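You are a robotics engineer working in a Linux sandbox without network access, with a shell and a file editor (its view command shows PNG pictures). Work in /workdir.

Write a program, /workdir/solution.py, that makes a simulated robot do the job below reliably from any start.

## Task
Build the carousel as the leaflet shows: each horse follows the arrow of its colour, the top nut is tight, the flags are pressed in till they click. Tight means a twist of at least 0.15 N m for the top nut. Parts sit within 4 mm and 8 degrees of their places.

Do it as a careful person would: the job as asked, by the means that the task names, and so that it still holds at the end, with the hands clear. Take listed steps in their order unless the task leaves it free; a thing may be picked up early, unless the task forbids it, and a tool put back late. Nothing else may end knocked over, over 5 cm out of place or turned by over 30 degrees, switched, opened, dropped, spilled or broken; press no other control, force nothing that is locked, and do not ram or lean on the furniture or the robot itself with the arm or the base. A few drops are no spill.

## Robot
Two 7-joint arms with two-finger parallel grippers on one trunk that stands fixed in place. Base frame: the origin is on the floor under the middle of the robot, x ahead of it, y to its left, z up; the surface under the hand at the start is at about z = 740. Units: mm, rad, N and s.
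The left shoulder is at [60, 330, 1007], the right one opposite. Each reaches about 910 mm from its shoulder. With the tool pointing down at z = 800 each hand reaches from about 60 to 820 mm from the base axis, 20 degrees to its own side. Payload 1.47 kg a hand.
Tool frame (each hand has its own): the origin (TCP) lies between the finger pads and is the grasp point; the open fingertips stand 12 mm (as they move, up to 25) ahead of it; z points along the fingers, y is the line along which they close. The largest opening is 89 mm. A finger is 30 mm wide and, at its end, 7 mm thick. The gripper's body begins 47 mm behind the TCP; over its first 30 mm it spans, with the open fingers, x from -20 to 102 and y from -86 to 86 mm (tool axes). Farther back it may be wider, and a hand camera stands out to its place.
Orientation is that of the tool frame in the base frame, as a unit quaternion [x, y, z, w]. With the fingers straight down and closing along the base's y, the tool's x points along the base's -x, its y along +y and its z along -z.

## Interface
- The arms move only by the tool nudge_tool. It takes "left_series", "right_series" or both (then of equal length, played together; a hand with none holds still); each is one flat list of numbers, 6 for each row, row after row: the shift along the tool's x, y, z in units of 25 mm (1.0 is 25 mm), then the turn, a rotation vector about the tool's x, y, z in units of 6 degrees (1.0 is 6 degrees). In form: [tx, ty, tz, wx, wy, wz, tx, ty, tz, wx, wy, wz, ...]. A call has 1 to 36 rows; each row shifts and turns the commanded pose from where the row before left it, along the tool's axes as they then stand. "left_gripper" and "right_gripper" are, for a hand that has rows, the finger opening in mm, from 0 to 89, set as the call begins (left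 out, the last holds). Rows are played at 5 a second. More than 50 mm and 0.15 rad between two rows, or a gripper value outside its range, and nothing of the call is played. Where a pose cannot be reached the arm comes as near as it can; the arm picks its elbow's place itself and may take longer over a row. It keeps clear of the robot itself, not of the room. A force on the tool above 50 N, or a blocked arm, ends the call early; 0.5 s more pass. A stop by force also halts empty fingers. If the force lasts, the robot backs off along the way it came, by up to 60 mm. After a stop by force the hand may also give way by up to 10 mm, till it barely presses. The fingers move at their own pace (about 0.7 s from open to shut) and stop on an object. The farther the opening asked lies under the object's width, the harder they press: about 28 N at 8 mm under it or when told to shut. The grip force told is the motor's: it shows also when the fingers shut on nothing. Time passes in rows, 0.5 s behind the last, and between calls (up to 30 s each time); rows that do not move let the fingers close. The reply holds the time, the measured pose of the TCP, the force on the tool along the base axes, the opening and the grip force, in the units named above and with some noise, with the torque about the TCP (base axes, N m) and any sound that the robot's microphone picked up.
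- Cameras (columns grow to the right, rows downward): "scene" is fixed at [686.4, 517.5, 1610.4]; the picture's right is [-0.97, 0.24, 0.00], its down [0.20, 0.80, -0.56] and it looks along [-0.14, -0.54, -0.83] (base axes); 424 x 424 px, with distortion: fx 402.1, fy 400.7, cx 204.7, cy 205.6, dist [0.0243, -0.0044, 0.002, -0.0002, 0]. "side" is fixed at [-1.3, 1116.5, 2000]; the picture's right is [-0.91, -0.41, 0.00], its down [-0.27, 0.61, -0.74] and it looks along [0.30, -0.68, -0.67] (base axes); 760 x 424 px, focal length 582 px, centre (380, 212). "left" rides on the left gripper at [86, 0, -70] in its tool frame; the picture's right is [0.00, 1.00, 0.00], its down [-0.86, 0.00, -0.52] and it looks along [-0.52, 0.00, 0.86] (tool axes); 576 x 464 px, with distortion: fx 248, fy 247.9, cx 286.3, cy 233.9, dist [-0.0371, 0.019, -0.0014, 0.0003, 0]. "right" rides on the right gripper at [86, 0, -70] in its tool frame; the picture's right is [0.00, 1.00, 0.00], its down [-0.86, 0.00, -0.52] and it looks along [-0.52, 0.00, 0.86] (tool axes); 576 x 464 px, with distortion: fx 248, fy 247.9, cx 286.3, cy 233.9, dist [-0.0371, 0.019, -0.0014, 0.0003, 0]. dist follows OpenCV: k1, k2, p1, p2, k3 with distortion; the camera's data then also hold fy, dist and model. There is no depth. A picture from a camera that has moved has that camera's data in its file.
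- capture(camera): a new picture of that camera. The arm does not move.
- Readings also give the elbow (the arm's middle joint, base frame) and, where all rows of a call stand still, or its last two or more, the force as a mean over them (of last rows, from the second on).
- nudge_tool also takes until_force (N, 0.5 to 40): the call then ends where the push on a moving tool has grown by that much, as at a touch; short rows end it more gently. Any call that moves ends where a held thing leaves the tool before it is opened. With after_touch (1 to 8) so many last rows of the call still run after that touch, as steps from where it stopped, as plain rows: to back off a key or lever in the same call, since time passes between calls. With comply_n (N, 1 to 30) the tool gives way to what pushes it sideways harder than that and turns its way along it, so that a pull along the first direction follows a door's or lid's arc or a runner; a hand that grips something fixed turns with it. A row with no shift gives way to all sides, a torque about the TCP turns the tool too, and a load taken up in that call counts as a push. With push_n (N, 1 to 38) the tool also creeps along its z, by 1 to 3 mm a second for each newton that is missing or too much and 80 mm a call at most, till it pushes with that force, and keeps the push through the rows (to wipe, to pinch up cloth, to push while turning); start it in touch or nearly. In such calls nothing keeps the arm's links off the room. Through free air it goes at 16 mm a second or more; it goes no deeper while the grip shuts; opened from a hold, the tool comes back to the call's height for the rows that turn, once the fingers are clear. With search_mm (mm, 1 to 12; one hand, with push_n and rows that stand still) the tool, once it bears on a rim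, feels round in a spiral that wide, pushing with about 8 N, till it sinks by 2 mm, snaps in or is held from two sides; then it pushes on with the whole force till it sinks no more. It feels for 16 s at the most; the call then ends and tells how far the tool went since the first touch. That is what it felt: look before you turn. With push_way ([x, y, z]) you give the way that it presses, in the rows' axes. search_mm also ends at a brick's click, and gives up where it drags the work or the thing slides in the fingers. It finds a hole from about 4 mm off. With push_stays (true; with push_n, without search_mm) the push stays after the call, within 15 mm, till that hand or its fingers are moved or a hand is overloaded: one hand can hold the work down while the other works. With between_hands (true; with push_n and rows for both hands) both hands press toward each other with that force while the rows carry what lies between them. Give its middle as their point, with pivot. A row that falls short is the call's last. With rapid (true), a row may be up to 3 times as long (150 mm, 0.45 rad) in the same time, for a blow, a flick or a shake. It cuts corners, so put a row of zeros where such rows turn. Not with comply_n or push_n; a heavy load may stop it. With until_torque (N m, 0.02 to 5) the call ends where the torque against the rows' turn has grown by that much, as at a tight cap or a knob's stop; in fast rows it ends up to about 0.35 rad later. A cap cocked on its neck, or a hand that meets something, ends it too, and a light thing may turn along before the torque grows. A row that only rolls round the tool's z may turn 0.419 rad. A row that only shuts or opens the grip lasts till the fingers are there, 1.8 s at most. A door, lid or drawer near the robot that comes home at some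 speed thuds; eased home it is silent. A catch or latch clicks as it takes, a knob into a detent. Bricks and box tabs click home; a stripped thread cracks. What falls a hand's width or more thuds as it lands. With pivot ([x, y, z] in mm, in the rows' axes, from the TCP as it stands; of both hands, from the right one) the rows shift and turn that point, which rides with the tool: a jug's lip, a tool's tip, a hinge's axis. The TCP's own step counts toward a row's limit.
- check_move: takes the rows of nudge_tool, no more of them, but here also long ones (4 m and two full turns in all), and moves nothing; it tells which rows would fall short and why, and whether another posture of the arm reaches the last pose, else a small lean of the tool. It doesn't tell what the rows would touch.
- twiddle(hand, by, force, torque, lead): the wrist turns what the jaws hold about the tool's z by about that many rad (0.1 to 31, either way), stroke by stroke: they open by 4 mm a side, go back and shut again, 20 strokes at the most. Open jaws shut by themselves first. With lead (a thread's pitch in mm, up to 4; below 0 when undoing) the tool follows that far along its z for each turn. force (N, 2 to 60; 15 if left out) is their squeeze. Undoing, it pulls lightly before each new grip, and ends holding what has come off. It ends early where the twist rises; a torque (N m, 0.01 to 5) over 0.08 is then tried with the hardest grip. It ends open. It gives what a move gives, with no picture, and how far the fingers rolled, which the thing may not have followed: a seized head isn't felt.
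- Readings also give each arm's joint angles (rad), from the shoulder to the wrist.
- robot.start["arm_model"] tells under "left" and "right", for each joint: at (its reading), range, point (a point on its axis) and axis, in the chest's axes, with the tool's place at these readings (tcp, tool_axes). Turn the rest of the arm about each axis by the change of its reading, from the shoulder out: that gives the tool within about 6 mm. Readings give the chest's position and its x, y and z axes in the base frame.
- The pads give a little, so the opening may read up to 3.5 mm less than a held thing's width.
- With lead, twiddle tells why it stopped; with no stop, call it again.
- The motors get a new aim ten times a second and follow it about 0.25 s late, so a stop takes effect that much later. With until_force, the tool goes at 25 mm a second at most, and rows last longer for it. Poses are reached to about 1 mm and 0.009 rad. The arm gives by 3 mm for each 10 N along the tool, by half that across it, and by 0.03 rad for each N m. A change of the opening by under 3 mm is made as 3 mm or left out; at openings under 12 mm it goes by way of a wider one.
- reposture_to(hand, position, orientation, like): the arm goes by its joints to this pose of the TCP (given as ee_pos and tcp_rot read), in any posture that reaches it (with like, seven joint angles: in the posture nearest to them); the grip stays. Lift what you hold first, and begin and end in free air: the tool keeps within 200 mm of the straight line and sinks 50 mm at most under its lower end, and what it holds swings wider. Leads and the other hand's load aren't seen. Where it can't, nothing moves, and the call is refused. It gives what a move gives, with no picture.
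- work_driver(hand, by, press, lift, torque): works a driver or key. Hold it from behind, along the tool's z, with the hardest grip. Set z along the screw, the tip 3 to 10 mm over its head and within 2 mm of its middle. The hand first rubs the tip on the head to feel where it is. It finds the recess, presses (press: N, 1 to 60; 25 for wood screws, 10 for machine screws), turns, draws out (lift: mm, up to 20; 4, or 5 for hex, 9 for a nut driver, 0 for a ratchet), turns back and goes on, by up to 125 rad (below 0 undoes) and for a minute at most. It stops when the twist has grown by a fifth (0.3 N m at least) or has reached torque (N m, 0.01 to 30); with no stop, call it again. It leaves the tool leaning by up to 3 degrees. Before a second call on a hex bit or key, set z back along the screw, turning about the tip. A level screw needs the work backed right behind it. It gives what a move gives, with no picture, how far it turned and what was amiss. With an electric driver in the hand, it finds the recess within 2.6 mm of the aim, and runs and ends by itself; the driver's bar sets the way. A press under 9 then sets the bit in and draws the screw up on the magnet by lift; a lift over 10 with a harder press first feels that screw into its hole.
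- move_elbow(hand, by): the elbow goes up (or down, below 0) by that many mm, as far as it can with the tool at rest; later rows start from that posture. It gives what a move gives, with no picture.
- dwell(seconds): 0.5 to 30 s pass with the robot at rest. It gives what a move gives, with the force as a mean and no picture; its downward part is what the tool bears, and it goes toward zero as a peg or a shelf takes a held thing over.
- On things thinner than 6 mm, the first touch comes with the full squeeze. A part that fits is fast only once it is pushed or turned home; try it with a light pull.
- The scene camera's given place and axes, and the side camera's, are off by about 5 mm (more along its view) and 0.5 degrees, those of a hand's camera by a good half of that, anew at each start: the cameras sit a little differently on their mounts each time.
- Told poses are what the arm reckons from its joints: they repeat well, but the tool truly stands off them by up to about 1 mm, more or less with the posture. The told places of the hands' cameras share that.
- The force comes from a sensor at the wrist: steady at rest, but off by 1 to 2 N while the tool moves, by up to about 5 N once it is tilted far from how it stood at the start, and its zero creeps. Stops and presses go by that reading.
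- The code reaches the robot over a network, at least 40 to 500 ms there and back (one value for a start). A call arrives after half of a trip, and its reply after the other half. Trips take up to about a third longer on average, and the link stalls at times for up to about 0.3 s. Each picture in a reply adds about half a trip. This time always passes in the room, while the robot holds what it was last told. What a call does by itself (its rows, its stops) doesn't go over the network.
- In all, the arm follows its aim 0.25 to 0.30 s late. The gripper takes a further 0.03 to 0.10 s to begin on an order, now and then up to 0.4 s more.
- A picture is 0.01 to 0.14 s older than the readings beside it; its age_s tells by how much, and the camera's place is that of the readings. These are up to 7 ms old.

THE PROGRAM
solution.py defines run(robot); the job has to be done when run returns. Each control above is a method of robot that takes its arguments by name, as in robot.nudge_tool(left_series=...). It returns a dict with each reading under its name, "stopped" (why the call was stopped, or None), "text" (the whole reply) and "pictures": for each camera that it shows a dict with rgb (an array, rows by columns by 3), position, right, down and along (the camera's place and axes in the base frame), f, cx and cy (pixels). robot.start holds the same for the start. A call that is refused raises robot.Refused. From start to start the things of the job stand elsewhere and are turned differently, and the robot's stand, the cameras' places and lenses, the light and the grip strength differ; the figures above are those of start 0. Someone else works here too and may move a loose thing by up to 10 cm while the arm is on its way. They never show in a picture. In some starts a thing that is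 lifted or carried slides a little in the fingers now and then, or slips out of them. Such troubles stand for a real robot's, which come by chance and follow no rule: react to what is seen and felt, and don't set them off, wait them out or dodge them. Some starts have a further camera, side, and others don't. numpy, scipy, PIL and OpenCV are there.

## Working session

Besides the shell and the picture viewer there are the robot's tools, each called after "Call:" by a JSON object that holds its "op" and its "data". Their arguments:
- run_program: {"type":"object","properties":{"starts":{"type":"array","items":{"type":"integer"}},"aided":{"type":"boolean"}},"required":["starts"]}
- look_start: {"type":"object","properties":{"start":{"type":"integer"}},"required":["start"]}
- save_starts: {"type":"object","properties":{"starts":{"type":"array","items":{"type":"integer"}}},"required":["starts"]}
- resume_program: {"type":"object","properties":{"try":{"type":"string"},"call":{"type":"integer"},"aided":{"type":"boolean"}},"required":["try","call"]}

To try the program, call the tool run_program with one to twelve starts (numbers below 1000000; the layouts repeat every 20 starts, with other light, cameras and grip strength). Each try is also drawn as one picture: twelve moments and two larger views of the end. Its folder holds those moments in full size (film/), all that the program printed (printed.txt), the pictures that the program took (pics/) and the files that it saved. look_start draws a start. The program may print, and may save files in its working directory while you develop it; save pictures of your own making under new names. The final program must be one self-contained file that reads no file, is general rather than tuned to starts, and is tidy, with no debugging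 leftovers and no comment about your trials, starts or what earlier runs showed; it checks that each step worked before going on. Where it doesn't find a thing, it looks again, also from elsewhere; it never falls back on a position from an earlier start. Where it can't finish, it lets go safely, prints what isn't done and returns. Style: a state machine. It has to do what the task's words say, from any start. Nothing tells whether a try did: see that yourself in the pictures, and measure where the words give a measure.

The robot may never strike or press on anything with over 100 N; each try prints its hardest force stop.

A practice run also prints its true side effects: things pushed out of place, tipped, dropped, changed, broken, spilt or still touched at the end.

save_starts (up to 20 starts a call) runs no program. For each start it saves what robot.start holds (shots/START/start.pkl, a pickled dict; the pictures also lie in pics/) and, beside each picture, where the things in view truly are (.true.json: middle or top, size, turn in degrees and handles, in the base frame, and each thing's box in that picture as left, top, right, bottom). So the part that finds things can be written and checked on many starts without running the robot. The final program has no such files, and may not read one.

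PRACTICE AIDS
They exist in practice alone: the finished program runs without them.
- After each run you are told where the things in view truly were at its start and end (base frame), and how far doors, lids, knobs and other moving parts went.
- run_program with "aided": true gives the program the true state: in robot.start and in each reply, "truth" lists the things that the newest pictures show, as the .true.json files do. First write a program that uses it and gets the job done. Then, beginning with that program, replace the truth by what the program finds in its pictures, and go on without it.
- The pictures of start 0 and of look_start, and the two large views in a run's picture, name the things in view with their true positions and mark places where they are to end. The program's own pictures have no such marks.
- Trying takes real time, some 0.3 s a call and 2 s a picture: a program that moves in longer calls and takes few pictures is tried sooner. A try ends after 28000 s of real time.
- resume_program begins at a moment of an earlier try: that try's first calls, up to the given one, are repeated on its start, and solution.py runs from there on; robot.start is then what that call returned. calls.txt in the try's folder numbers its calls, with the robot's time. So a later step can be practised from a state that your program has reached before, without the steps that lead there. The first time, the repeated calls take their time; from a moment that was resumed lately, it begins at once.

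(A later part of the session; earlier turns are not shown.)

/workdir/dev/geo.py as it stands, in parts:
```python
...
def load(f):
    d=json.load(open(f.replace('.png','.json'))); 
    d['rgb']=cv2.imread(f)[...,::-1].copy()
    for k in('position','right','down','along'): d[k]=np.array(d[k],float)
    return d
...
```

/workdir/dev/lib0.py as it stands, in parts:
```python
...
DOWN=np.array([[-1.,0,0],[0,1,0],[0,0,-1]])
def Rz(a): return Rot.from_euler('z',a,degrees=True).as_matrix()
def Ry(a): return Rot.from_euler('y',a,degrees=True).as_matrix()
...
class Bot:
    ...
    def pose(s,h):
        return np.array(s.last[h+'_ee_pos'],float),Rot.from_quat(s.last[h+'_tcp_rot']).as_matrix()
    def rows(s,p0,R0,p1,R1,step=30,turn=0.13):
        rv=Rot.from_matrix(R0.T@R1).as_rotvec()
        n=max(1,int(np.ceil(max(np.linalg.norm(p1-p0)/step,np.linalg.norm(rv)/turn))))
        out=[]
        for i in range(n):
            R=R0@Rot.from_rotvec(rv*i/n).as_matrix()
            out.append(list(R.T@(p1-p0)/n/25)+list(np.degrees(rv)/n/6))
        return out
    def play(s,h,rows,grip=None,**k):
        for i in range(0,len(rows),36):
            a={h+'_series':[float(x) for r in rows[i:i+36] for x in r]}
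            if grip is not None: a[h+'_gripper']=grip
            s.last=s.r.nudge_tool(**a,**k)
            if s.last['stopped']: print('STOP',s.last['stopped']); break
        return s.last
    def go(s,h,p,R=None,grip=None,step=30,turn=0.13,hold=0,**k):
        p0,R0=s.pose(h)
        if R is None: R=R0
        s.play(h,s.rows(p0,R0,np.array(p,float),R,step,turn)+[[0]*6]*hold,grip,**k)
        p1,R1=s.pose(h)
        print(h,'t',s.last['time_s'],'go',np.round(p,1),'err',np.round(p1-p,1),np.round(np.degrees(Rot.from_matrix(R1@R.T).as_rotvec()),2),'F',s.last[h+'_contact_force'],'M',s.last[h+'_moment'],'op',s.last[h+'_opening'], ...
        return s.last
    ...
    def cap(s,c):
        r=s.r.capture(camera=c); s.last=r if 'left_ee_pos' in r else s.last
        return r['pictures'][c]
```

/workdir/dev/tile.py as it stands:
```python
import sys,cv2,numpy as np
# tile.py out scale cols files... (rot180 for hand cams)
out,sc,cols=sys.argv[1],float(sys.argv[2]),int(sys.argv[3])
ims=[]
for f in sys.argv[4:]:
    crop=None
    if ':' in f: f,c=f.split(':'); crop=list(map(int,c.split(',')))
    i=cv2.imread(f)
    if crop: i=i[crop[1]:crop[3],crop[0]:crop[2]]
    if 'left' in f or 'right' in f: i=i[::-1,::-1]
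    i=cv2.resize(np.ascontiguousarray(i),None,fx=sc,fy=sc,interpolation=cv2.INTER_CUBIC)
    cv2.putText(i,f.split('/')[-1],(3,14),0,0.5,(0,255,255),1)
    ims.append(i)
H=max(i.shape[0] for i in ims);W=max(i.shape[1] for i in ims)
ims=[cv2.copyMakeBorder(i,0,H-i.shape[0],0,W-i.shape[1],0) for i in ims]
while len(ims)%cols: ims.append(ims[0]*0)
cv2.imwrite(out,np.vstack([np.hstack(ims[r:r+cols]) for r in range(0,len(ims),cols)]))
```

View /workdir/v/a.png

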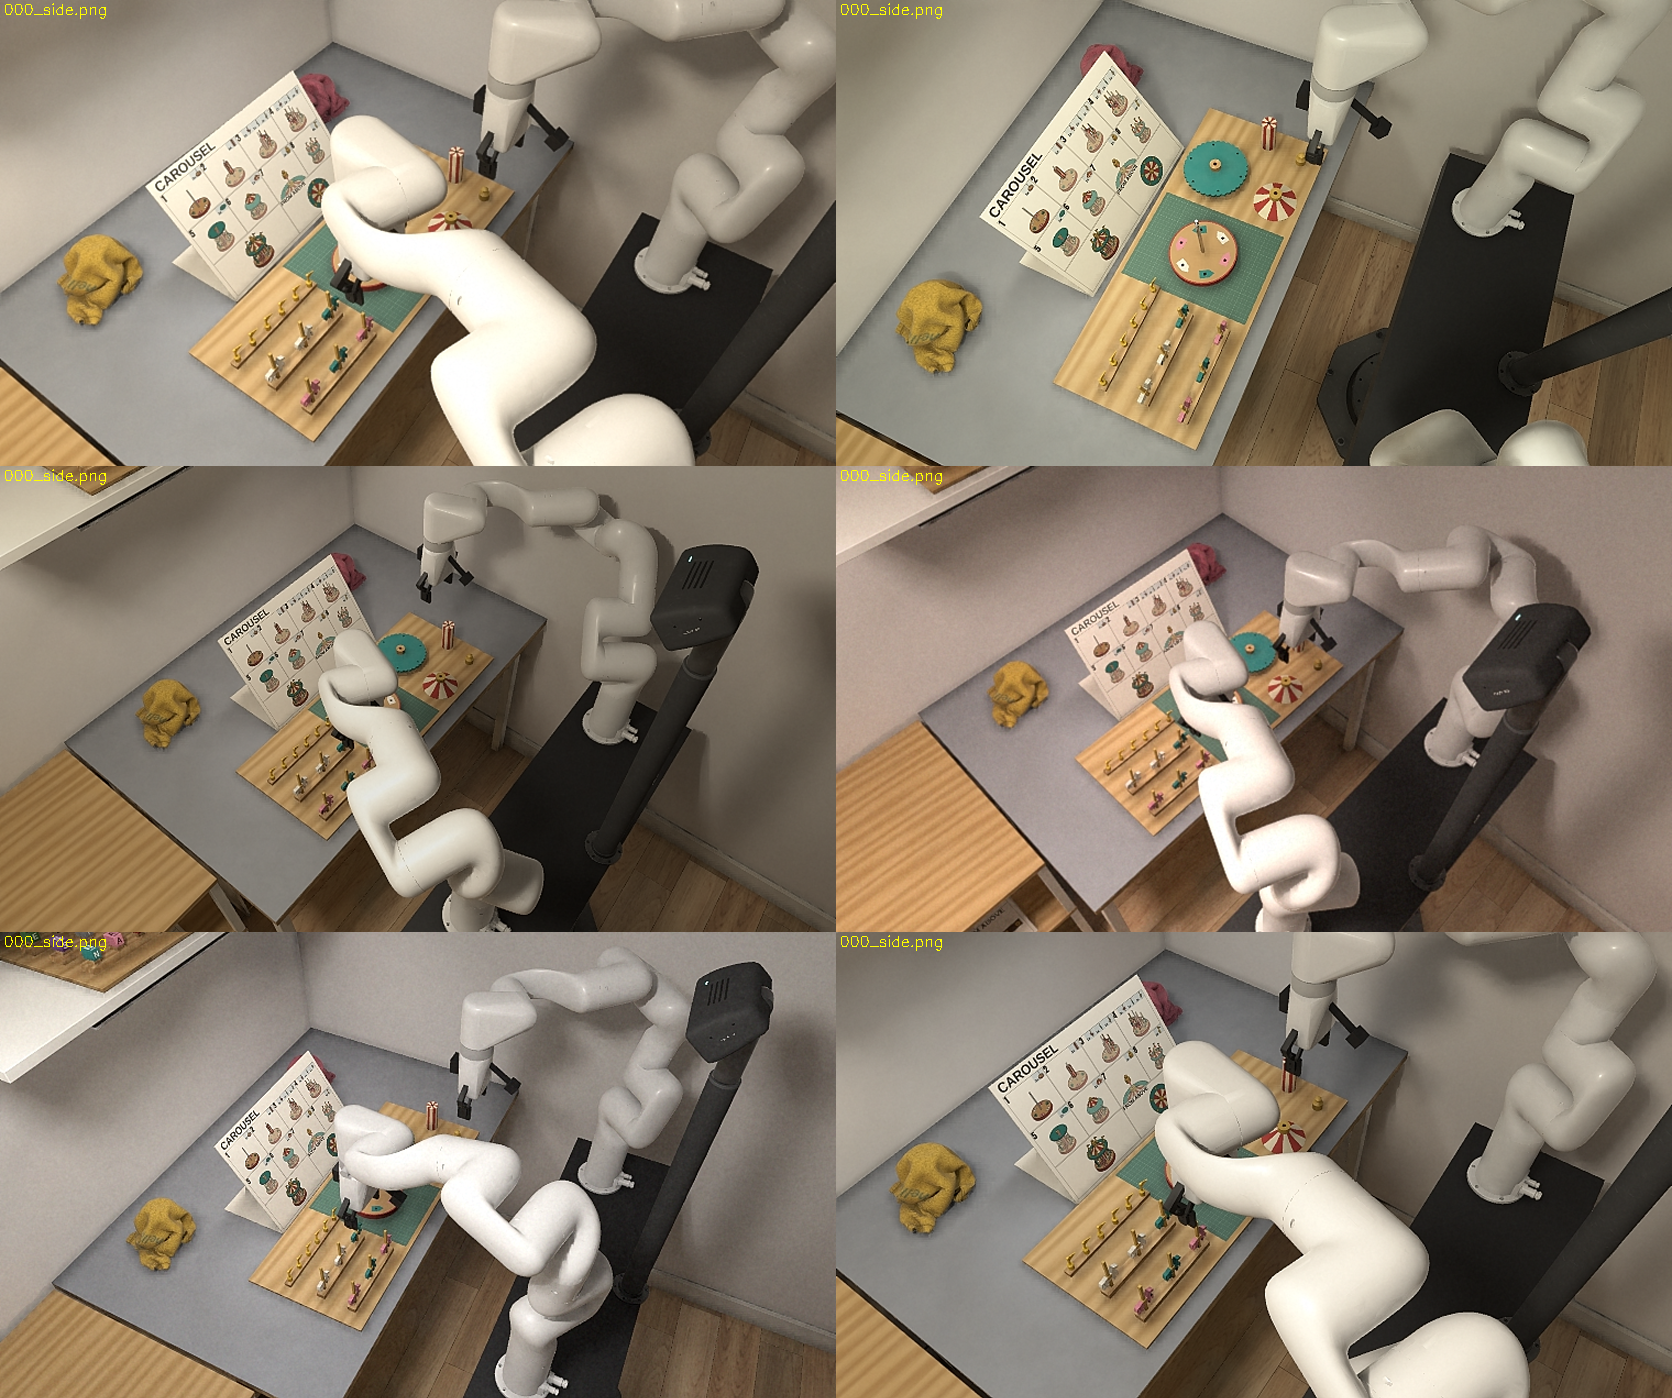

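```bash
cd /workdir; cat >> dev/lib0.py <<'E'
from scipy.optimize import least_squares
class Kin:
    def __init__(s,start,h):
        m=start['arm_model'][h]; s.at=np.array(m['at']); s.rng=np.array(m['range']); s.pt=np.array(m['point'])+start['chest position']
        s.ax=np.array(m['axis']); s.ax/=np.linalg.norm(s.ax,axis=1)[:,None]; s.tcp=np.array(m['tcp'])+start['chest position']; s.R=Rot.from_matrix(np.array(m['tool_axes']).T).as_matrix(); s.h=h
    def fk(s,q):
        R=np.eye(3);t=np.zeros(3);pts=[]
        Rs=Rot.from_rotvec(s.ax*(q-s.at)[:,None]).as_matrix()
        for i in range(7):
            pts.append(R@s.pt[i]+t)
            t=t+R@(s.pt[i]-Rs[i]@s.pt[i]); R=R@Rs[i]
        return R@s.tcp+t,R@s.R,np.array(pts)
    def ik(s,p,R,q3=0.):
        az=np.arctan2(p[1]-s.pt[0][1],p[0]-s.pt[0][0])*s.ax[0][2]
        best=None
        for q7 in(-2,0,2):
            def f(q):
                a,b,_=s.fk(q); return np.r_[(a-p)/100,Rot.from_matrix(b@R.T).as_rotvec(),0.05*(q[2]-q3)]
            r=least_squares(f,[az,0.1,q3,1.9,0,1.2,q7],bounds=(s.rng[:,0]+.03,s.rng[:,1]-.03))
            if best is None or r.cost<best.cost: best=r
        return best.x,np.linalg.norm(best.fun[:6])
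def repo(b,h,p,R,q3=0.):
    q,e=Kin(b.r.start if 'arm_model' in b.r.start else START,h).ik(np.array(p,float),R,q3)
    b.last=b.r.reposture_to(hand=h,position=[float(x) for x in p],orientation=[float(x) for x in Rot.from_matrix(R).as_quat()],like=[float(x) for x in q])
    print('repo',h,b.last['time_s'],p,np.round(q,2),round(e,4),b.last[h+'_joint angles'],b.last[h+'_ee_pos'],b.last[h+'_elbow'],b.last['stopped'])
def look(b,h,target,dist,az,el,mode='go'):
    # camera looks at target from azimuth az (direction from the target to the camera), el = tilt from straight down
    R=Rz(az-180)@Ry(-(el-31.2))@DOWN
    along=R@np.array([-0.518,0,0.855]); c=np.array(target)-along*dist
    p=c-R@np.array([86,0,-70.])
    if mode=='go': b.go(h,p,R); print('   elbow',b.last[h+'_elbow'])
    else: repo(b,h,np.round(p,1),R)
    return b.cap(h)
E
cat > dev/e2.py <<'E'
def run(robot):
    b=Bot(robot)
    b.go('left',[400,420,1050],DOWN)
    repo(b,'right',[560,-100,1050],DOWN)
    b.go('right',[700,-60,1050],Ry(-25)@DOWN)
    n=np.array([-0.88,0,0.475])
    def leaf(y,s): return np.array([770+0.475*s,y,740+0.88*s])
    for y,s in [(-60,55),(-110,150),(-5,150),(-110,235),(-5,235),(100,235),(100,150),(150,55)]:
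        look(b,'right',leaf(y,s)+[0,0,8],165,180,52)
    b.go('right',[600,-100,1050],DOWN)
    look(b,'right',[590,20,770],290,180,20)
    look(b,'right',[590,20,880],190,180,70)
    b.go('right',[500,-150,1000],DOWN)
    look(b,'right',[503,-165,775],150,180,60)
    look(b,'right',[488,-290,765],140,180,60)
    b.go('right',[500,-250,950],DOWN)
    look(b,'right',[578,-305,837],140,180,20)
    b.go('right',[600,-200,950],DOWN)
    look(b,'right',[663,-185,772],170,180,20)
    b.cap('side')
E
cat dev/lib0.py dev/e2.py > solution.py
python3 - <<'E'
import sys,pickle; sys.path.insert(0,'dev')
from lib0 import *
d=pickle.load(open('shots/0/start.pkl','rb'))
for h,ps in(('left',[(590,20,850),(483,335,845),(658,343,780),(590,-45,890)]),('right',[(578,-305,830),(488,-290,770),(590,20,1020),(590,20,900)])):
    k=Kin(d,h)
    for p in ps:
        for psi in (0,90,180,270):
            q,e=k.ik(np.array(p,float),Rz(psi)@DOWN); print(h,p,psi,np.round(q,2),round(e,4),k.fk(q)[2][3].round())
E
```

```text
left (590, 20, 850) 0 [ 0.53  0.6   0.    1.55  0.    0.99 -2.61] 0.0 [ 240.  225. 1219.]
left (590, 20, 850) 90 [ 0.53  0.6  -0.    1.55  0.    0.99 -1.04] 0.0 [ 240.  225. 1219.]
left (590, 20, 850) 180 [0.53 0.6  0.   1.55 0.   0.99 0.53] 0.0 [ 240.  224. 1219.]
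left (590, 20, 850) 270 [ 0.53  0.6  -0.    1.55  0.    0.99  2.1 ] 0.0 [ 240.  224. 1219.]
left (483, 335, 845) 0 [ 0.59  0.05 -0.61  2.38  0.09  0.73  3.02] 0.0407 [ 125.  323. 1297.]
left (483, 335, 845) 90 [-0.01  0.04 -0.    2.39  0.    0.72 -1.58] 0.0 [ 123.  331. 1298.]
left (483, 335, 845) 180 [-0.01  0.04 -0.    2.39  0.    0.72 -0.01] 0.0 [ 123.  331. 1298.]
left (483, 335, 845) 270 [-0.01  0.04  0.    2.39  0.    0.72  1.56] 0.0 [ 123.  331. 1298.]
left (658, 343, 780) 0 [ 0.13  0.67 -0.18  1.67  0.15  0.82  3.02] 0.0013 [ 281.  311. 1205.]
left (658, 343, 780) 90 [-0.02  0.66 -0.    1.67  0.    0.81 -1.59] 0.0 [ 281.  335. 1207.]
left (658, 343, 780) 180 [-0.02  0.66 -0.    1.67  0.    0.81 -0.02] 0.0 [ 281.  335. 1207.]
left (658, 343, 780) 270 [-0.02  0.66  0.    1.67  0.    0.81  1.55] 0.0 [ 281.  335. 1207.]
left (590, -45, 890) 0 [ 0.62  0.69  0.    1.28  0.    1.17 -2.53] 0.0 [ 246.  199. 1199.]
left (590, -45, 890) 90 [ 0.62  0.69  0.    1.28  0.    1.17 -0.95] 0.0 [ 246.  199. 1199.]
left (590, -45, 890) 180 [ 0.62  0.69 -0.    1.28  0.    1.17  0.62] 0.0 [ 246.  198. 1199.]
left (590, -45, 890) 270 [ 0.62  0.69 -0.    1.28  0.    1.17  2.19] 0.0 [ 246.  198. 1199.]
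right (578, -305, 830) 0 [-0.13  0.34  0.19  2.02 -0.1   0.78 -3.02] 0.0024 [ 207. -340. 1265.]
right (578, -305, 830) 90 [ 0.05  0.34 -0.    2.02  0.    0.78  1.62] 0.0 [ 207. -323. 1266.]
right (578, -305, 830) 180 [0.05 0.34 0.   2.02 0.   0.78 0.05] 0.0 [ 207. -323. 1266.]
right (578, -305, 830) 270 [ 0.05  0.34  0.    2.02  0.    0.78 -1.52] 0.0 [ 207. -323. 1266.]
right (488, -290, 770) 0 [ 0.03  0.24  0.06  2.4  -0.03  0.5  -3.02] 0.001 [ 180. -323. 1279.]
right (488, -290, 770) 90 [ 0.09  0.24 -0.    2.4   0.    0.5   1.66] 0.0 [ 180. -319. 1279.]
right (488, -290, 770) 180 [ 0.09  0.24 -0.    2.4   0.    0.5   0.09] 0.0 [ 180. -319. 1279.]
right (488, -290, 770) 270 [ 0.09  0.24 -0.    2.4   0.    0.5  -1.48] 0.0 [ 180. -319. 1279.]
right (590, 20, 1020) 0 [ 0.58  0.61  0.    1.04  0.    1.49 -2.56] 0.0 [ 237. -213. 1216.]
right (590, 20, 1020) 90 [ 0.58  0.61 -0.    1.04  0.    1.49  2.15] 0.0 [ 237. -213. 1216.]
right (590, 20, 1020) 180 [ 0.58  0.61 -0.    1.04  0.    1.49  0.58] 0.0 [ 237. -213. 1216.]
right (590, 20, 1020) 270 [ 0.58  0.61  0.    1.04  0.    1.49 -0.99] 0.0 [ 237. -213. 1216.]
right (590, 20, 900) 0 [ 0.58  0.63  0.    1.36  0.    1.16 -2.56] 0.0 [ 239. -212. 1214.]
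right (590, 20, 900) 90 [ 0.58  0.63 -0.    1.36  0.    1.16  2.15] 0.0 [ 239. -212. 1214.]
right (590, 20, 900) 180 [ 0.58  0.63 -0.    1.36  0.    1.16  0.58] 0.0 [ 239. -212. 1213.]
right (590, 20, 900) 270 [ 0.58  0.63 -0.    1.36  0.    1.16 -0.99] 0.0 [ 239. -212. 1213.]
```

Call:
{"op": "run_program", "data": {"starts": [0]}}

```text
start 0: the program ran to its end; ended at 46 s after 36 calls; force stops 0; side effects: none; picture: runs/003_start0/film.png
truly, at the start (base frame, mm): striped column middle [578.0, -305.0, 793.0], turned -90.0 degrees; pink horse middle [483.0, 335.0, 800.0], turned -90.0 degrees; white horse middle [568.0, 255.0, 800.0], turned -90.0 degrees; teal horse middle [483.0, 255.0, 800.0], turned -90.0 degrees; pink horse middle [483.0, 175.0, 800.0], turned -90.0 degrees; white horse middle [568.0, 335.0, 800.0], turned -90.0 degrees; teal horse middle [568.0, 175.0, 800.0], turned -90.0 degrees; canopy disc middle [663.0, -185.0, 772.0], turned -90.0 degrees; striped roof middle [503.0, -165.0, 770.0], turned -90.0 degrees; top nut middle [488.0, -290.0, 766.0], turned 90.0 degrees; flag peg middle [658.0, 343.0, 774.0], turned -90.0 degrees; flag peg middle [658.0, 301.0, 774.0], turned -90.0 degrees; flag peg middle [658.0, 259.0, 774.0], turned -90.0 degrees; flag peg middle [658.0, 217.0, 774.0], turned -90.0 degrees; flag peg middle [658.0, 175.0, 774.0], turned -90.0 degrees; flag peg middle [658.0, 133.0, 774.0], turned -90.0 degrees
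truly, at the end (base frame, mm): striped column middle [578.0, -305.0, 793.0], turned -90.0 degrees; pink horse middle [483.0, 335.0, 800.0], turned -90.0 degrees; white horse middle [568.0, 255.0, 800.0], turned -90.0 degrees; teal horse middle [483.0, 255.0, 800.0], turned -90.0 degrees; pink horse middle [483.0, 175.0, 800.0], turned -90.0 degrees; white horse middle [568.0, 335.0, 800.0], turned -90.0 degrees; teal horse middle [568.0, 175.0, 800.0], turned -90.0 degrees; canopy disc middle [663.0, -185.0, 772.0], turned -90.0 degrees; striped roof middle [503.0, -165.0, 770.0], turned -90.0 degrees; top nut middle [488.0, -290.0, 766.0], turned 90.0 degrees; flag peg middle [658.0, 343.0, 774.0], turned -90.0 degrees; flag peg middle [658.0, 301.0, 774.0], turned -90.0 degrees; flag peg middle [658.0, 259.0, 774.0], turned -90.0 degrees; flag peg middle [658.0, 217.0, 774.0], turned -90.0 degrees; flag peg middle [658.0, 175.0, 774.0], turned -90.0 degrees; flag peg middle [658.0, 133.0, 774.0], turned -90.0 degrees
328, 1.192, 0.04, 0.351, -0.155, 1.248, -2.787] []
   elbow [335.0, -234.0, 1067.1]
right t 18.7 go [771.4 150.  863. ] err [  37.  -226.5   80.5] [ 0.5  -0.63  0.44] F [0.5, 0.2, 0.4] M [-0.04, 0.1, -0.02] op 88.8 0.0 q [0.361, 1.168, -0.007, 0.415, -0.12, 1.208, -2.765] []
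   elbow [332.0, -228.0, 1074.0]
right t 21.7 go [ 600 -100 1050] err [-0.8  1.5  0. ] [-0.23 -0.11 -0.34] F [0.4, 0.1, 0.3] M [-0.02, 0.07, 0.0] op 88.8 0.1 q [0.417, 0.398, -0.012, 1.283, 0.002, 1.463, -2.731] []
right t 23.7 go [561.6  20.  957. ] err [0.7 0.4 0.1] [0.04 0.05 0.46] F [-0.1, -0.6, 0.0] M [0.09, 0.0, -0.02] op 88.8 0.1 q [0.555, 0.689, 0.023, 1.07, 0.091, 1.55, -2.585] []
   elbow [252.1, -209.9, 1199.9]
right t 26.1 go [522.4  20.  944.3] err [-0.8  0.3  0. ] [ 0.18  0.12 -0.18] F [0.6, 0.6, -0.1] M [-0.06, 0.05, -0.06] op 88.8 0.0 q [0.887, 0.145, -0.155, 2.117, -0.906, 0.534, -1.679] []
   elbow [124.9, -263.0, 1290.0]
right t 29.4 go [ 500 -150 1000] err [-0.2  0.1 -0.4] [-0.11  0.11  0.  ] F [0.1, 0.0, 0.1] M [0.0, 0.01, 0.0] op 88.8 0.0 q [0.644, 0.0, -0.255, 1.946, -0.002, 1.197, -2.752] []
right t 31.5 go [ 482.2 -165.   830. ] err [ 1.1 -1.   1.1] [-0.11 -0.16 -0.5 ] F [0.4, 0.6, 0.5] M [-0.09, 0.09, -0.05] op 88.8 0.0 q [0.517, 0.049, -0.222, 2.553, -1.192, 0.147, -1.682] []
   elbow [123.0, -308.0, 1297.0]
right t 34.5 go [ 475.9 -290.   815. ] err [-0.1  1.3 -0.5] [-0.14 -0.02  0.08] F [0.5, 0.4, 0.3] M [-0.05, 0.07, -0.03] op 88.8 0.1 q [0.29, 0.075, -0.401, 2.553, -1.822, -0.08, -1.405] []
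   elbow [133.0, -329.9, 1295.8]
STOP stopped in row 3 (right hand): the arm was blocked (forearm on something outside); the commanded pose is now the measured one
right t 39.0 go [ 500 -250  950] err [-15.3 -30.4 -94.1] [ -0.12 -20.15   0.35] F [0.2, 0.4, 0.2] M [-0.06, 0.03, -0.02] op 88.8 0.0 q [-1.695, 0.497, 1.749, 2.576, -1.114, 0.545, -2.211] []
right t 41.5 go [ 600.9 -305.   883.1] err [ 0.5 -0.9  0.9] [-0.14 -0.18 -0.22] F [-0.2, 0.2, -0.2] M [-0.03, -0.02, 0.0] op 88.8 0.1 q [-0.784, 0.817, 1.148, 1.587, -0.682, 1.428, -2.66] []
   elbow [254.9, -456.9, 1192.0]
right t 43.7 go [ 600 -200  950] err [-1.   0.6  0.5] [0.11 0.23 0.11] F [-0.3, 0.2, 0.1] M [-0.03, -0.03, 0.0] op 88.8 0.0 q [-0.728, 0.661, 1.264, 1.67, -0.649, 1.307, -2.487] []
right t 45.6 go [ 675.6 -185.   846.3] err [ 0.5  0.6 -0.7] [-0.22 -0.06  0.14] F [-0.8, 0.3, 0.0] M [-0.06, -0.07, 0.01] op 88.8 0.1 q [-0.25, 1.082, 0.956, 1.038, -0.73, 1.538, -2.604] []
   elbow [335.0, -355.9, 1118.2]
```

```bash
cd /workdir; P=runs/003_start0/pics; ls $P/*.png | tr '\n' ' '; head -20 runs/003_start0/printed.txt | cut -c1-260; F=($(ls $P/*_right.png)); python3 dev/tile.py v/a.png 2.6 2 ${F[1]}:130,80,450,380 ${F[2]}:130,80,450,380 ${F[3]}:130,80,450,380 ${F[5]}:130,80,450,380
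```

```text
runs/003_start0/pics/000_left.png runs/003_start0/pics/000_right.png runs/003_start0/pics/000_scene.png runs/003_start0/pics/000_side.png runs/003_start0/pics/006_right.png runs/003_start0/pics/008_right.png runs/003_start0/pics/011_right.png runs/003_start0/pics/013_right.png runs/003_start0/pics/015_right.png runs/003_start0/pics/017_right.png runs/003_start0/pics/020_right.png runs/003_start0/pics/022_right.png runs/003_start0/pics/026_right.png runs/003_start0/pics/028_right.png runs/003_start0/pics/032_right.png runs/003_start0/pics/035_right.png runs/003_start0/pics/039_right.png runs/003_start0/pics/042_right.png runs/003_start0/pics/043_side.png left t 1.9 go [ 400  420 1050] err [-0.1  0.3  0.6] [-0.11 -0.11  0.  ] F [-0.3, -0.7, -0.4] M [0.09, -0.04, 0.0] op 88.8 0.0 q [1.026, -0.848, -0.871, 2.175, -0.609, 1.592, -2.798] []
repo right 4.2 [560, -100, 1050] [ 0.43  0.25  0.    1.49  0.    1.4  -2.71] 0.0 [0.428, 0.251, 0.005, 1.487, -0.005, 1.403, -2.709] [560.0, -100.1, 1050.3] [172.9, -277.9, 1277.9] None
right t 6.2 go [ 700  -60 1050] err [ 0.4 -0.2 -0.2] [ 0.25  0.18 -0.06] F [0.6, 0.2, -0.2] M [-0.05, 0.07, -0.03] op 88.8 0.0 q [0.464, 0.466, -0.021, 1.325, -0.206, 0.965, -2.608] []
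right t 8.5 go [771.4 -60.  863. ] err [-0.1  0.4 -0.3] [-0.09 -0.07 -0.13] F [0.3, 0.1, 0.0] M [-0.02, 0.05, 0.0] op 88.8 0.1 q [0.389, 0.918, 0.009, 1.087, -0.202, 0.808, -2.628] []
   elbow [304.9, -229.0, 1143.0]
right t 10.3 go [ 816.5 -110.   946.6] err [ 0.1  0.1 -0. ] [ 0.13 -0.07 -0.09] F [0.2, 0.5, -0.2] M [-0.04, 0.03, -0.02] op 88.8 0.0 q [0.304, 1.129, 0.042, 0.475, -0.161, 1.194, -2.793] []
   elbow [334.1, -242.1, 1085.1]
right t 11.8 go [816.5  -5.  946.6] err [  -1.5 -101.5    0.4] [-0.09 -0.07 -0.13] F [0.2, 0.3, -0.1] M [-0.05, 0.02, -0.02] op 88.8 0.0 q [0.309, 1.126, 0.04, 0.476, -0.162, 1.196, -2.786] []
   elbow [332.9, -241.0, 1086.0]
right t 13.1 go [ 856.9 -110.  1021.4] err [-42.    3.2 -73.2] [-0.09 -0.07 -0.13] F [0.5, 0.5, 0.0] M [-0.07, 0.07, -0.03] op 88.8 0.0 q [0.309, 1.131, 0.04, 0.466, -0.161, 1.201, -2.787] []
   elbow [332.9, -239.9, 1084.1]
right t 14.6 go [ 856.9   -5.  1021.4] err [ -41.7 -100.9  -72. ] [ 0.02 -0.29 -0.11] F [0.1, 0.1, 0.0] M [-0.02, 0.01, -0.01] op 88.8 0.1 q [0.312, 1.141, 0.038, 0.442, -0.161, 1.211, -2.787] []
   elbow [334.0, -240.0, 1081.0]
right t 16.1 go [ 856.9  100.  1021.4] err [ -42.5 -202.6  -71.4] [ 0.02 -0.29 -0.11] F [0.4, 0.0, 0.2] M [0.01, 0.06, 0.0] op 88.8 0.1 q [0.318, 1.169, 0.038, 0.391, -0.161, 1.234, -2.787] []
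   elbow [334.9, -237.0, 1073.0]
right t 17.4 go [816.5 100.  946.6] err [  -4.  -193.9    3.3] [ 0.41 -0.4   0.31] F [0.1, 0.3, 0.2] M [-0.04, 0.04, -0.01] op 88.8 0.0 q [0.328, 1.192, 0.04, 0.351, -0.155, 1.248, -2.787] []
   elbow [335.0, -234.0, 1067.1]
right t 18.7 go [771.4 150.  863. ] err [  37.  -226.5   80.5] [ 0.5  -0.63  0.44] F [0.5, 0.2, 0.4] M [-0.04, 0.1, -0.02] op 88.8 0.0 q [0.361, 1.168, -0.007, 0.415, -0.12, 1.208, -2.765] []
   elbow [332.0, -228.0, 1074.0]
right t 21.7 go [ 600 -100 1050] err [-0.8  1.5  0. ] [-0.23 -0.11 -0.34] F [0.4, 0.1, 0.3] M [-0.02, 0.07, 0.0] op 88.8 0.1 q [0.417, 0.398, -0.012, 1.283, 0.002, 1.463, -2.731] []
```

View /workdir/v/a.png

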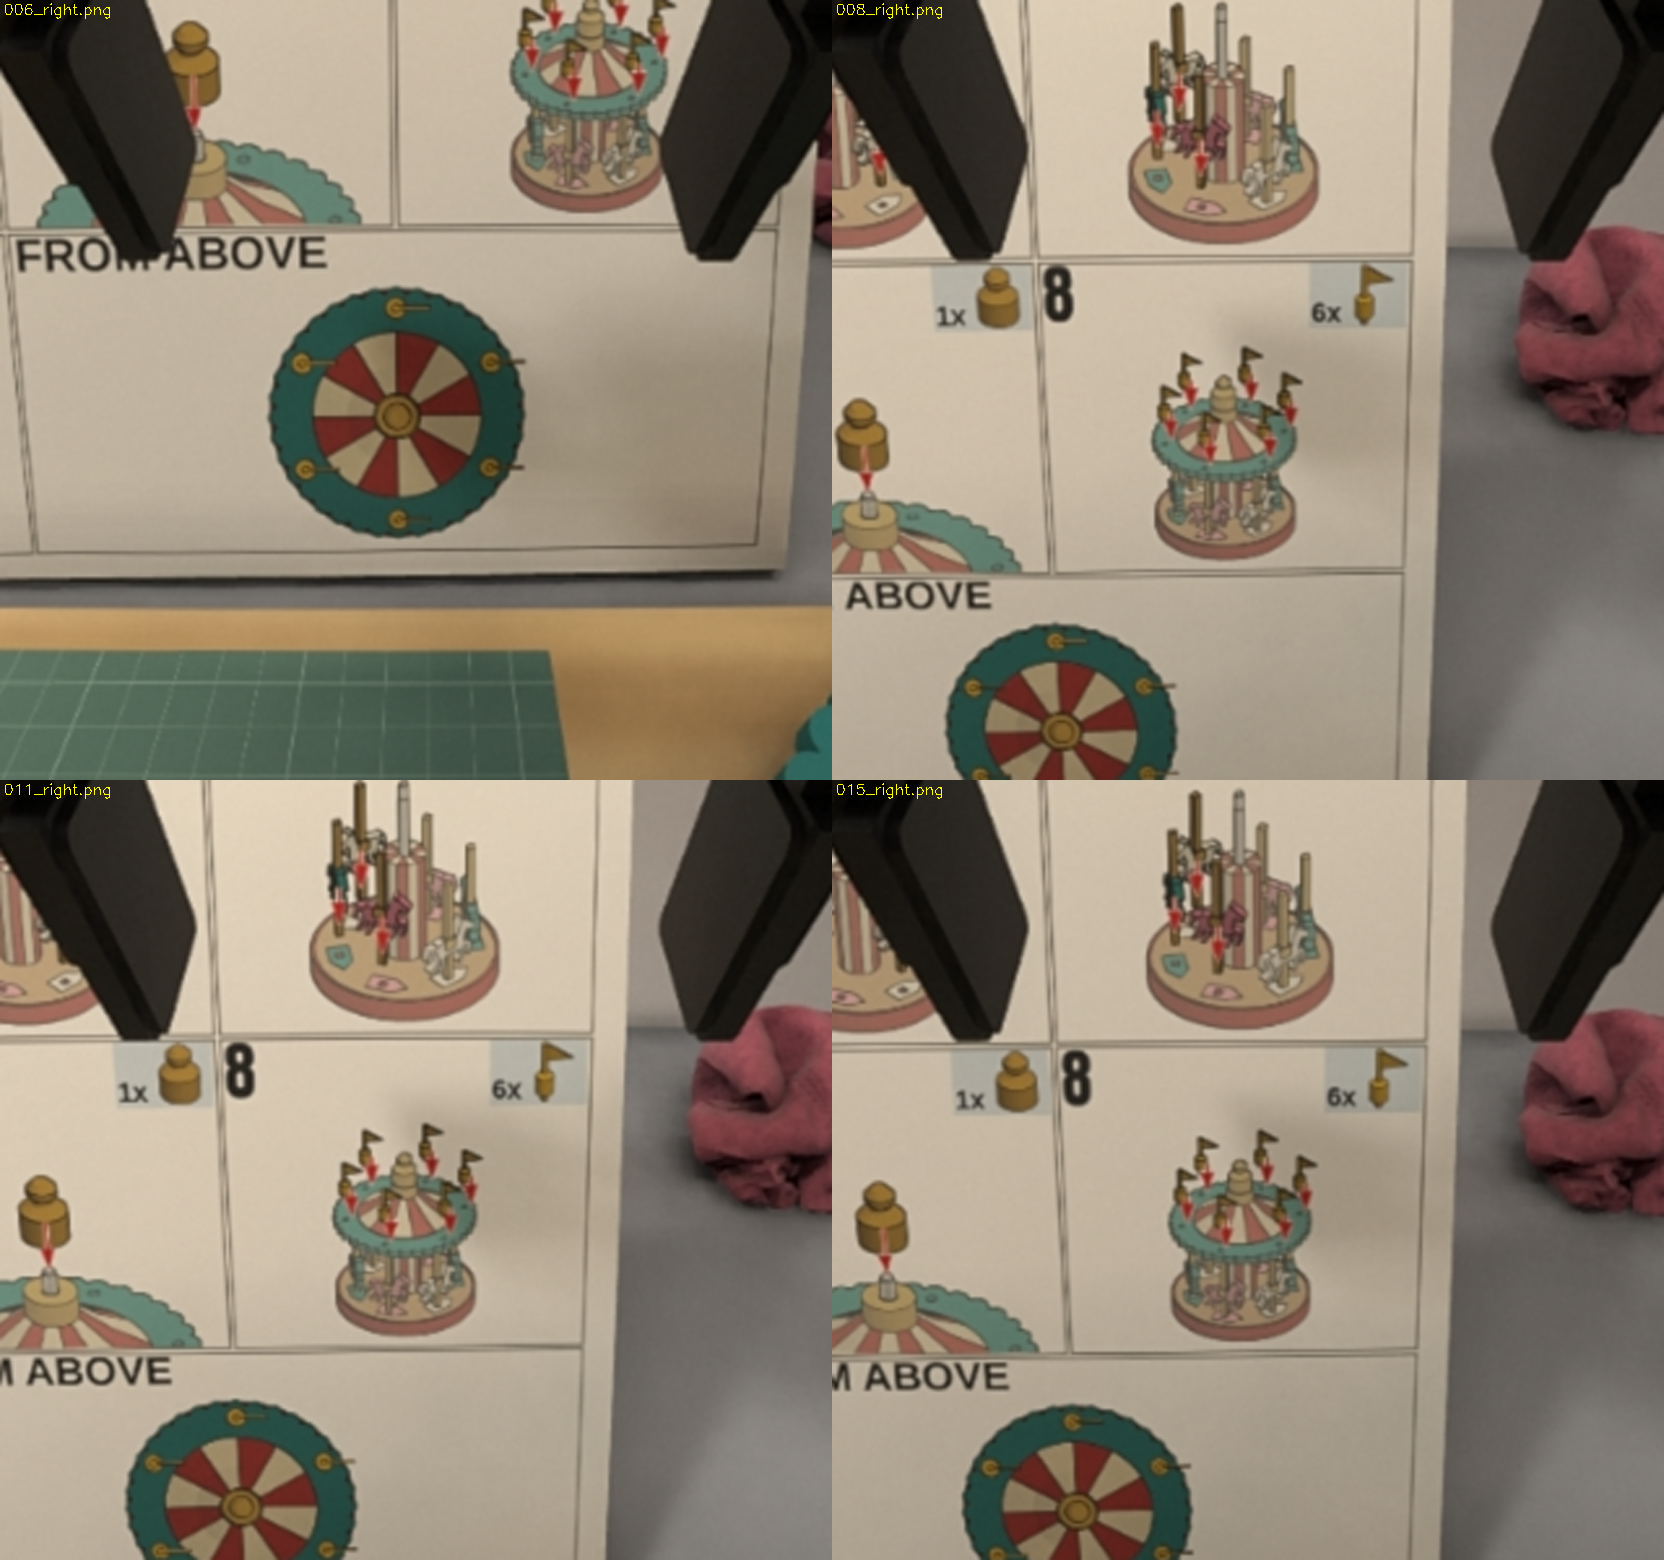

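```bash
cd /workdir; P=runs/003_start0/pics; python3 dev/tile.py v/a.png 2.2 3 $P/{026,028,032,035,039,042}_right.png:150,70,430,390
```

```text
(no output)
```

View /workdir/v/a.png

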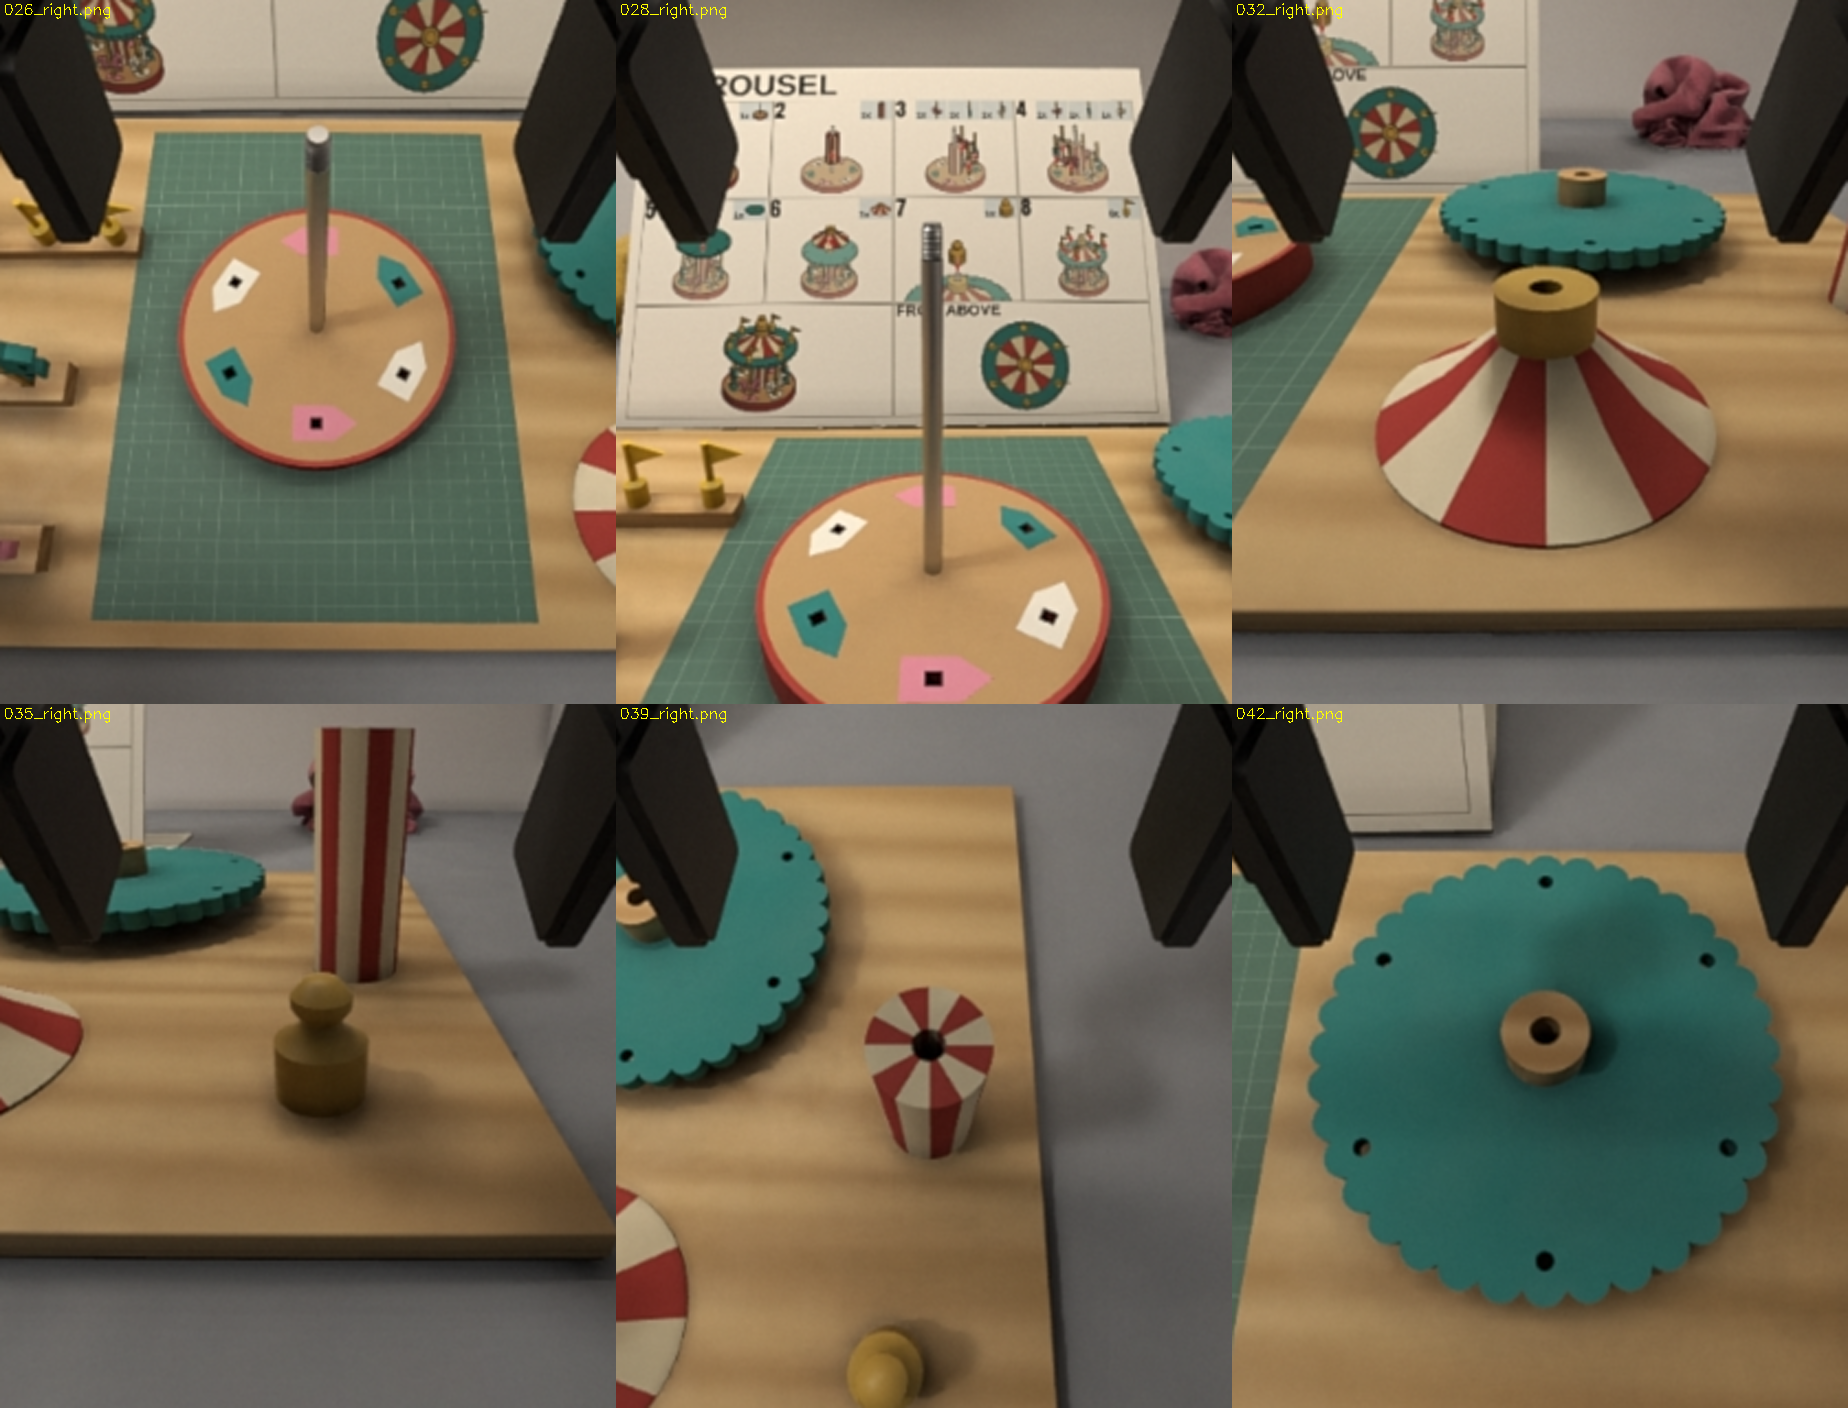

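```bash
cd /workdir; cat >> dev/lib0.py <<'E'
class Arm:
    def __init__(s,b,h):
        s.b=b;s.h=h;s.sync()
    def sync(s): s.p,s.R=s.b.pose(s.h)
    def go(s,p,R=None,grip=None,step=30,turn=0.13,hold=0,say=True,**k):
        R=s.R if R is None else R; p=np.array(p,float)
        l=s.b.play(s.h,s.b.rows(s.p,s.R,p,R,step,turn)+[[0]*6]*hold,grip,**k)
        s.p,s.R=p,R
        if say: s.say()
        if l['stopped']: s.sync()
        return l
    def say(s):
        p1,R1=s.b.pose(s.h);l=s.b.last;h=s.h
        print(h[0],l['time_s'],np.round(s.p,1),'err',np.round(p1-s.p,1),np.round(np.degrees(Rot.from_matrix(R1@s.R.T).as_rotvec()),2),'F',l[h+'_contact_force'],'M',l[h+'_moment'],'op',l[h+'_opening'],l[h+'_grip_force'],'el',l[h+'_elbow'])
    def repo(s,p,R,q3=0.):
        repo(s.b,s.h,p,R,q3); s.p=np.array(p,float); s.R=R
    def cap(s): return s.b.cap(s.h)
def extra(l):
    return [x for x in l['text'].split('\n') if not x.startswith(('left_','right_','chest','time_s'))]
E
cat > dev/e3.py <<'E'
def run(robot):
    b=Bot(robot); L=Arm(b,'left'); R=Arm(b,'right')
    L.repo([400,420,1050],Rz(60)@DOWN)
    R.repo([520,-100,1000],DOWN)
    R.go([560,20,980]); 
    for i in range(3): R.go(R.p)
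    b.last=robot.dwell(seconds=2); R.say()
    for i in range(6): R.go(R.p+[0.2,0,0])
    for i in range(6): R.go(R.p+[0,-0.2,0])
    for i in range(6): R.go(R.p,Rz(0.15)@R.R)
    for i in range(6): R.go(R.p,Ry(0.15)@R.R)
    for i in range(4): R.go(R.p+[0,0,-2],step=1)
    for psi in (0,-60,-120,-180,-240,-300):
        for z,r,t in((960,20,25),(1010,80,-30)):
            R.go(np.array([590,20,z])+Rz(psi)@[-r,t,0],Rz(psi)@DOWN); R.cap()
    R.go([500,-100,1000],Rz(-150)@DOWN)
    R.go([470,-40,800],Rz(-90)@DOWN,grip=0)
    l=R.go([470,-40,740],until_force=3,step=3); print(extra(l))
    R.go(R.p);R.go(R.p+[0,0,3]);
    l=R.go(R.p,hold=10,push_n=10); print(extra(l)); R.go(R.p); R.go(R.p+[0,0,10]); R.go(R.p+[0,0,50]); R.cap()
    l=R.go(R.p,grip=89,hold=3); R.cap(); b.cap('scene'); b.cap('side')
E
cat dev/lib0.py dev/e3.py > solution.py
```

```text
(no output)
```

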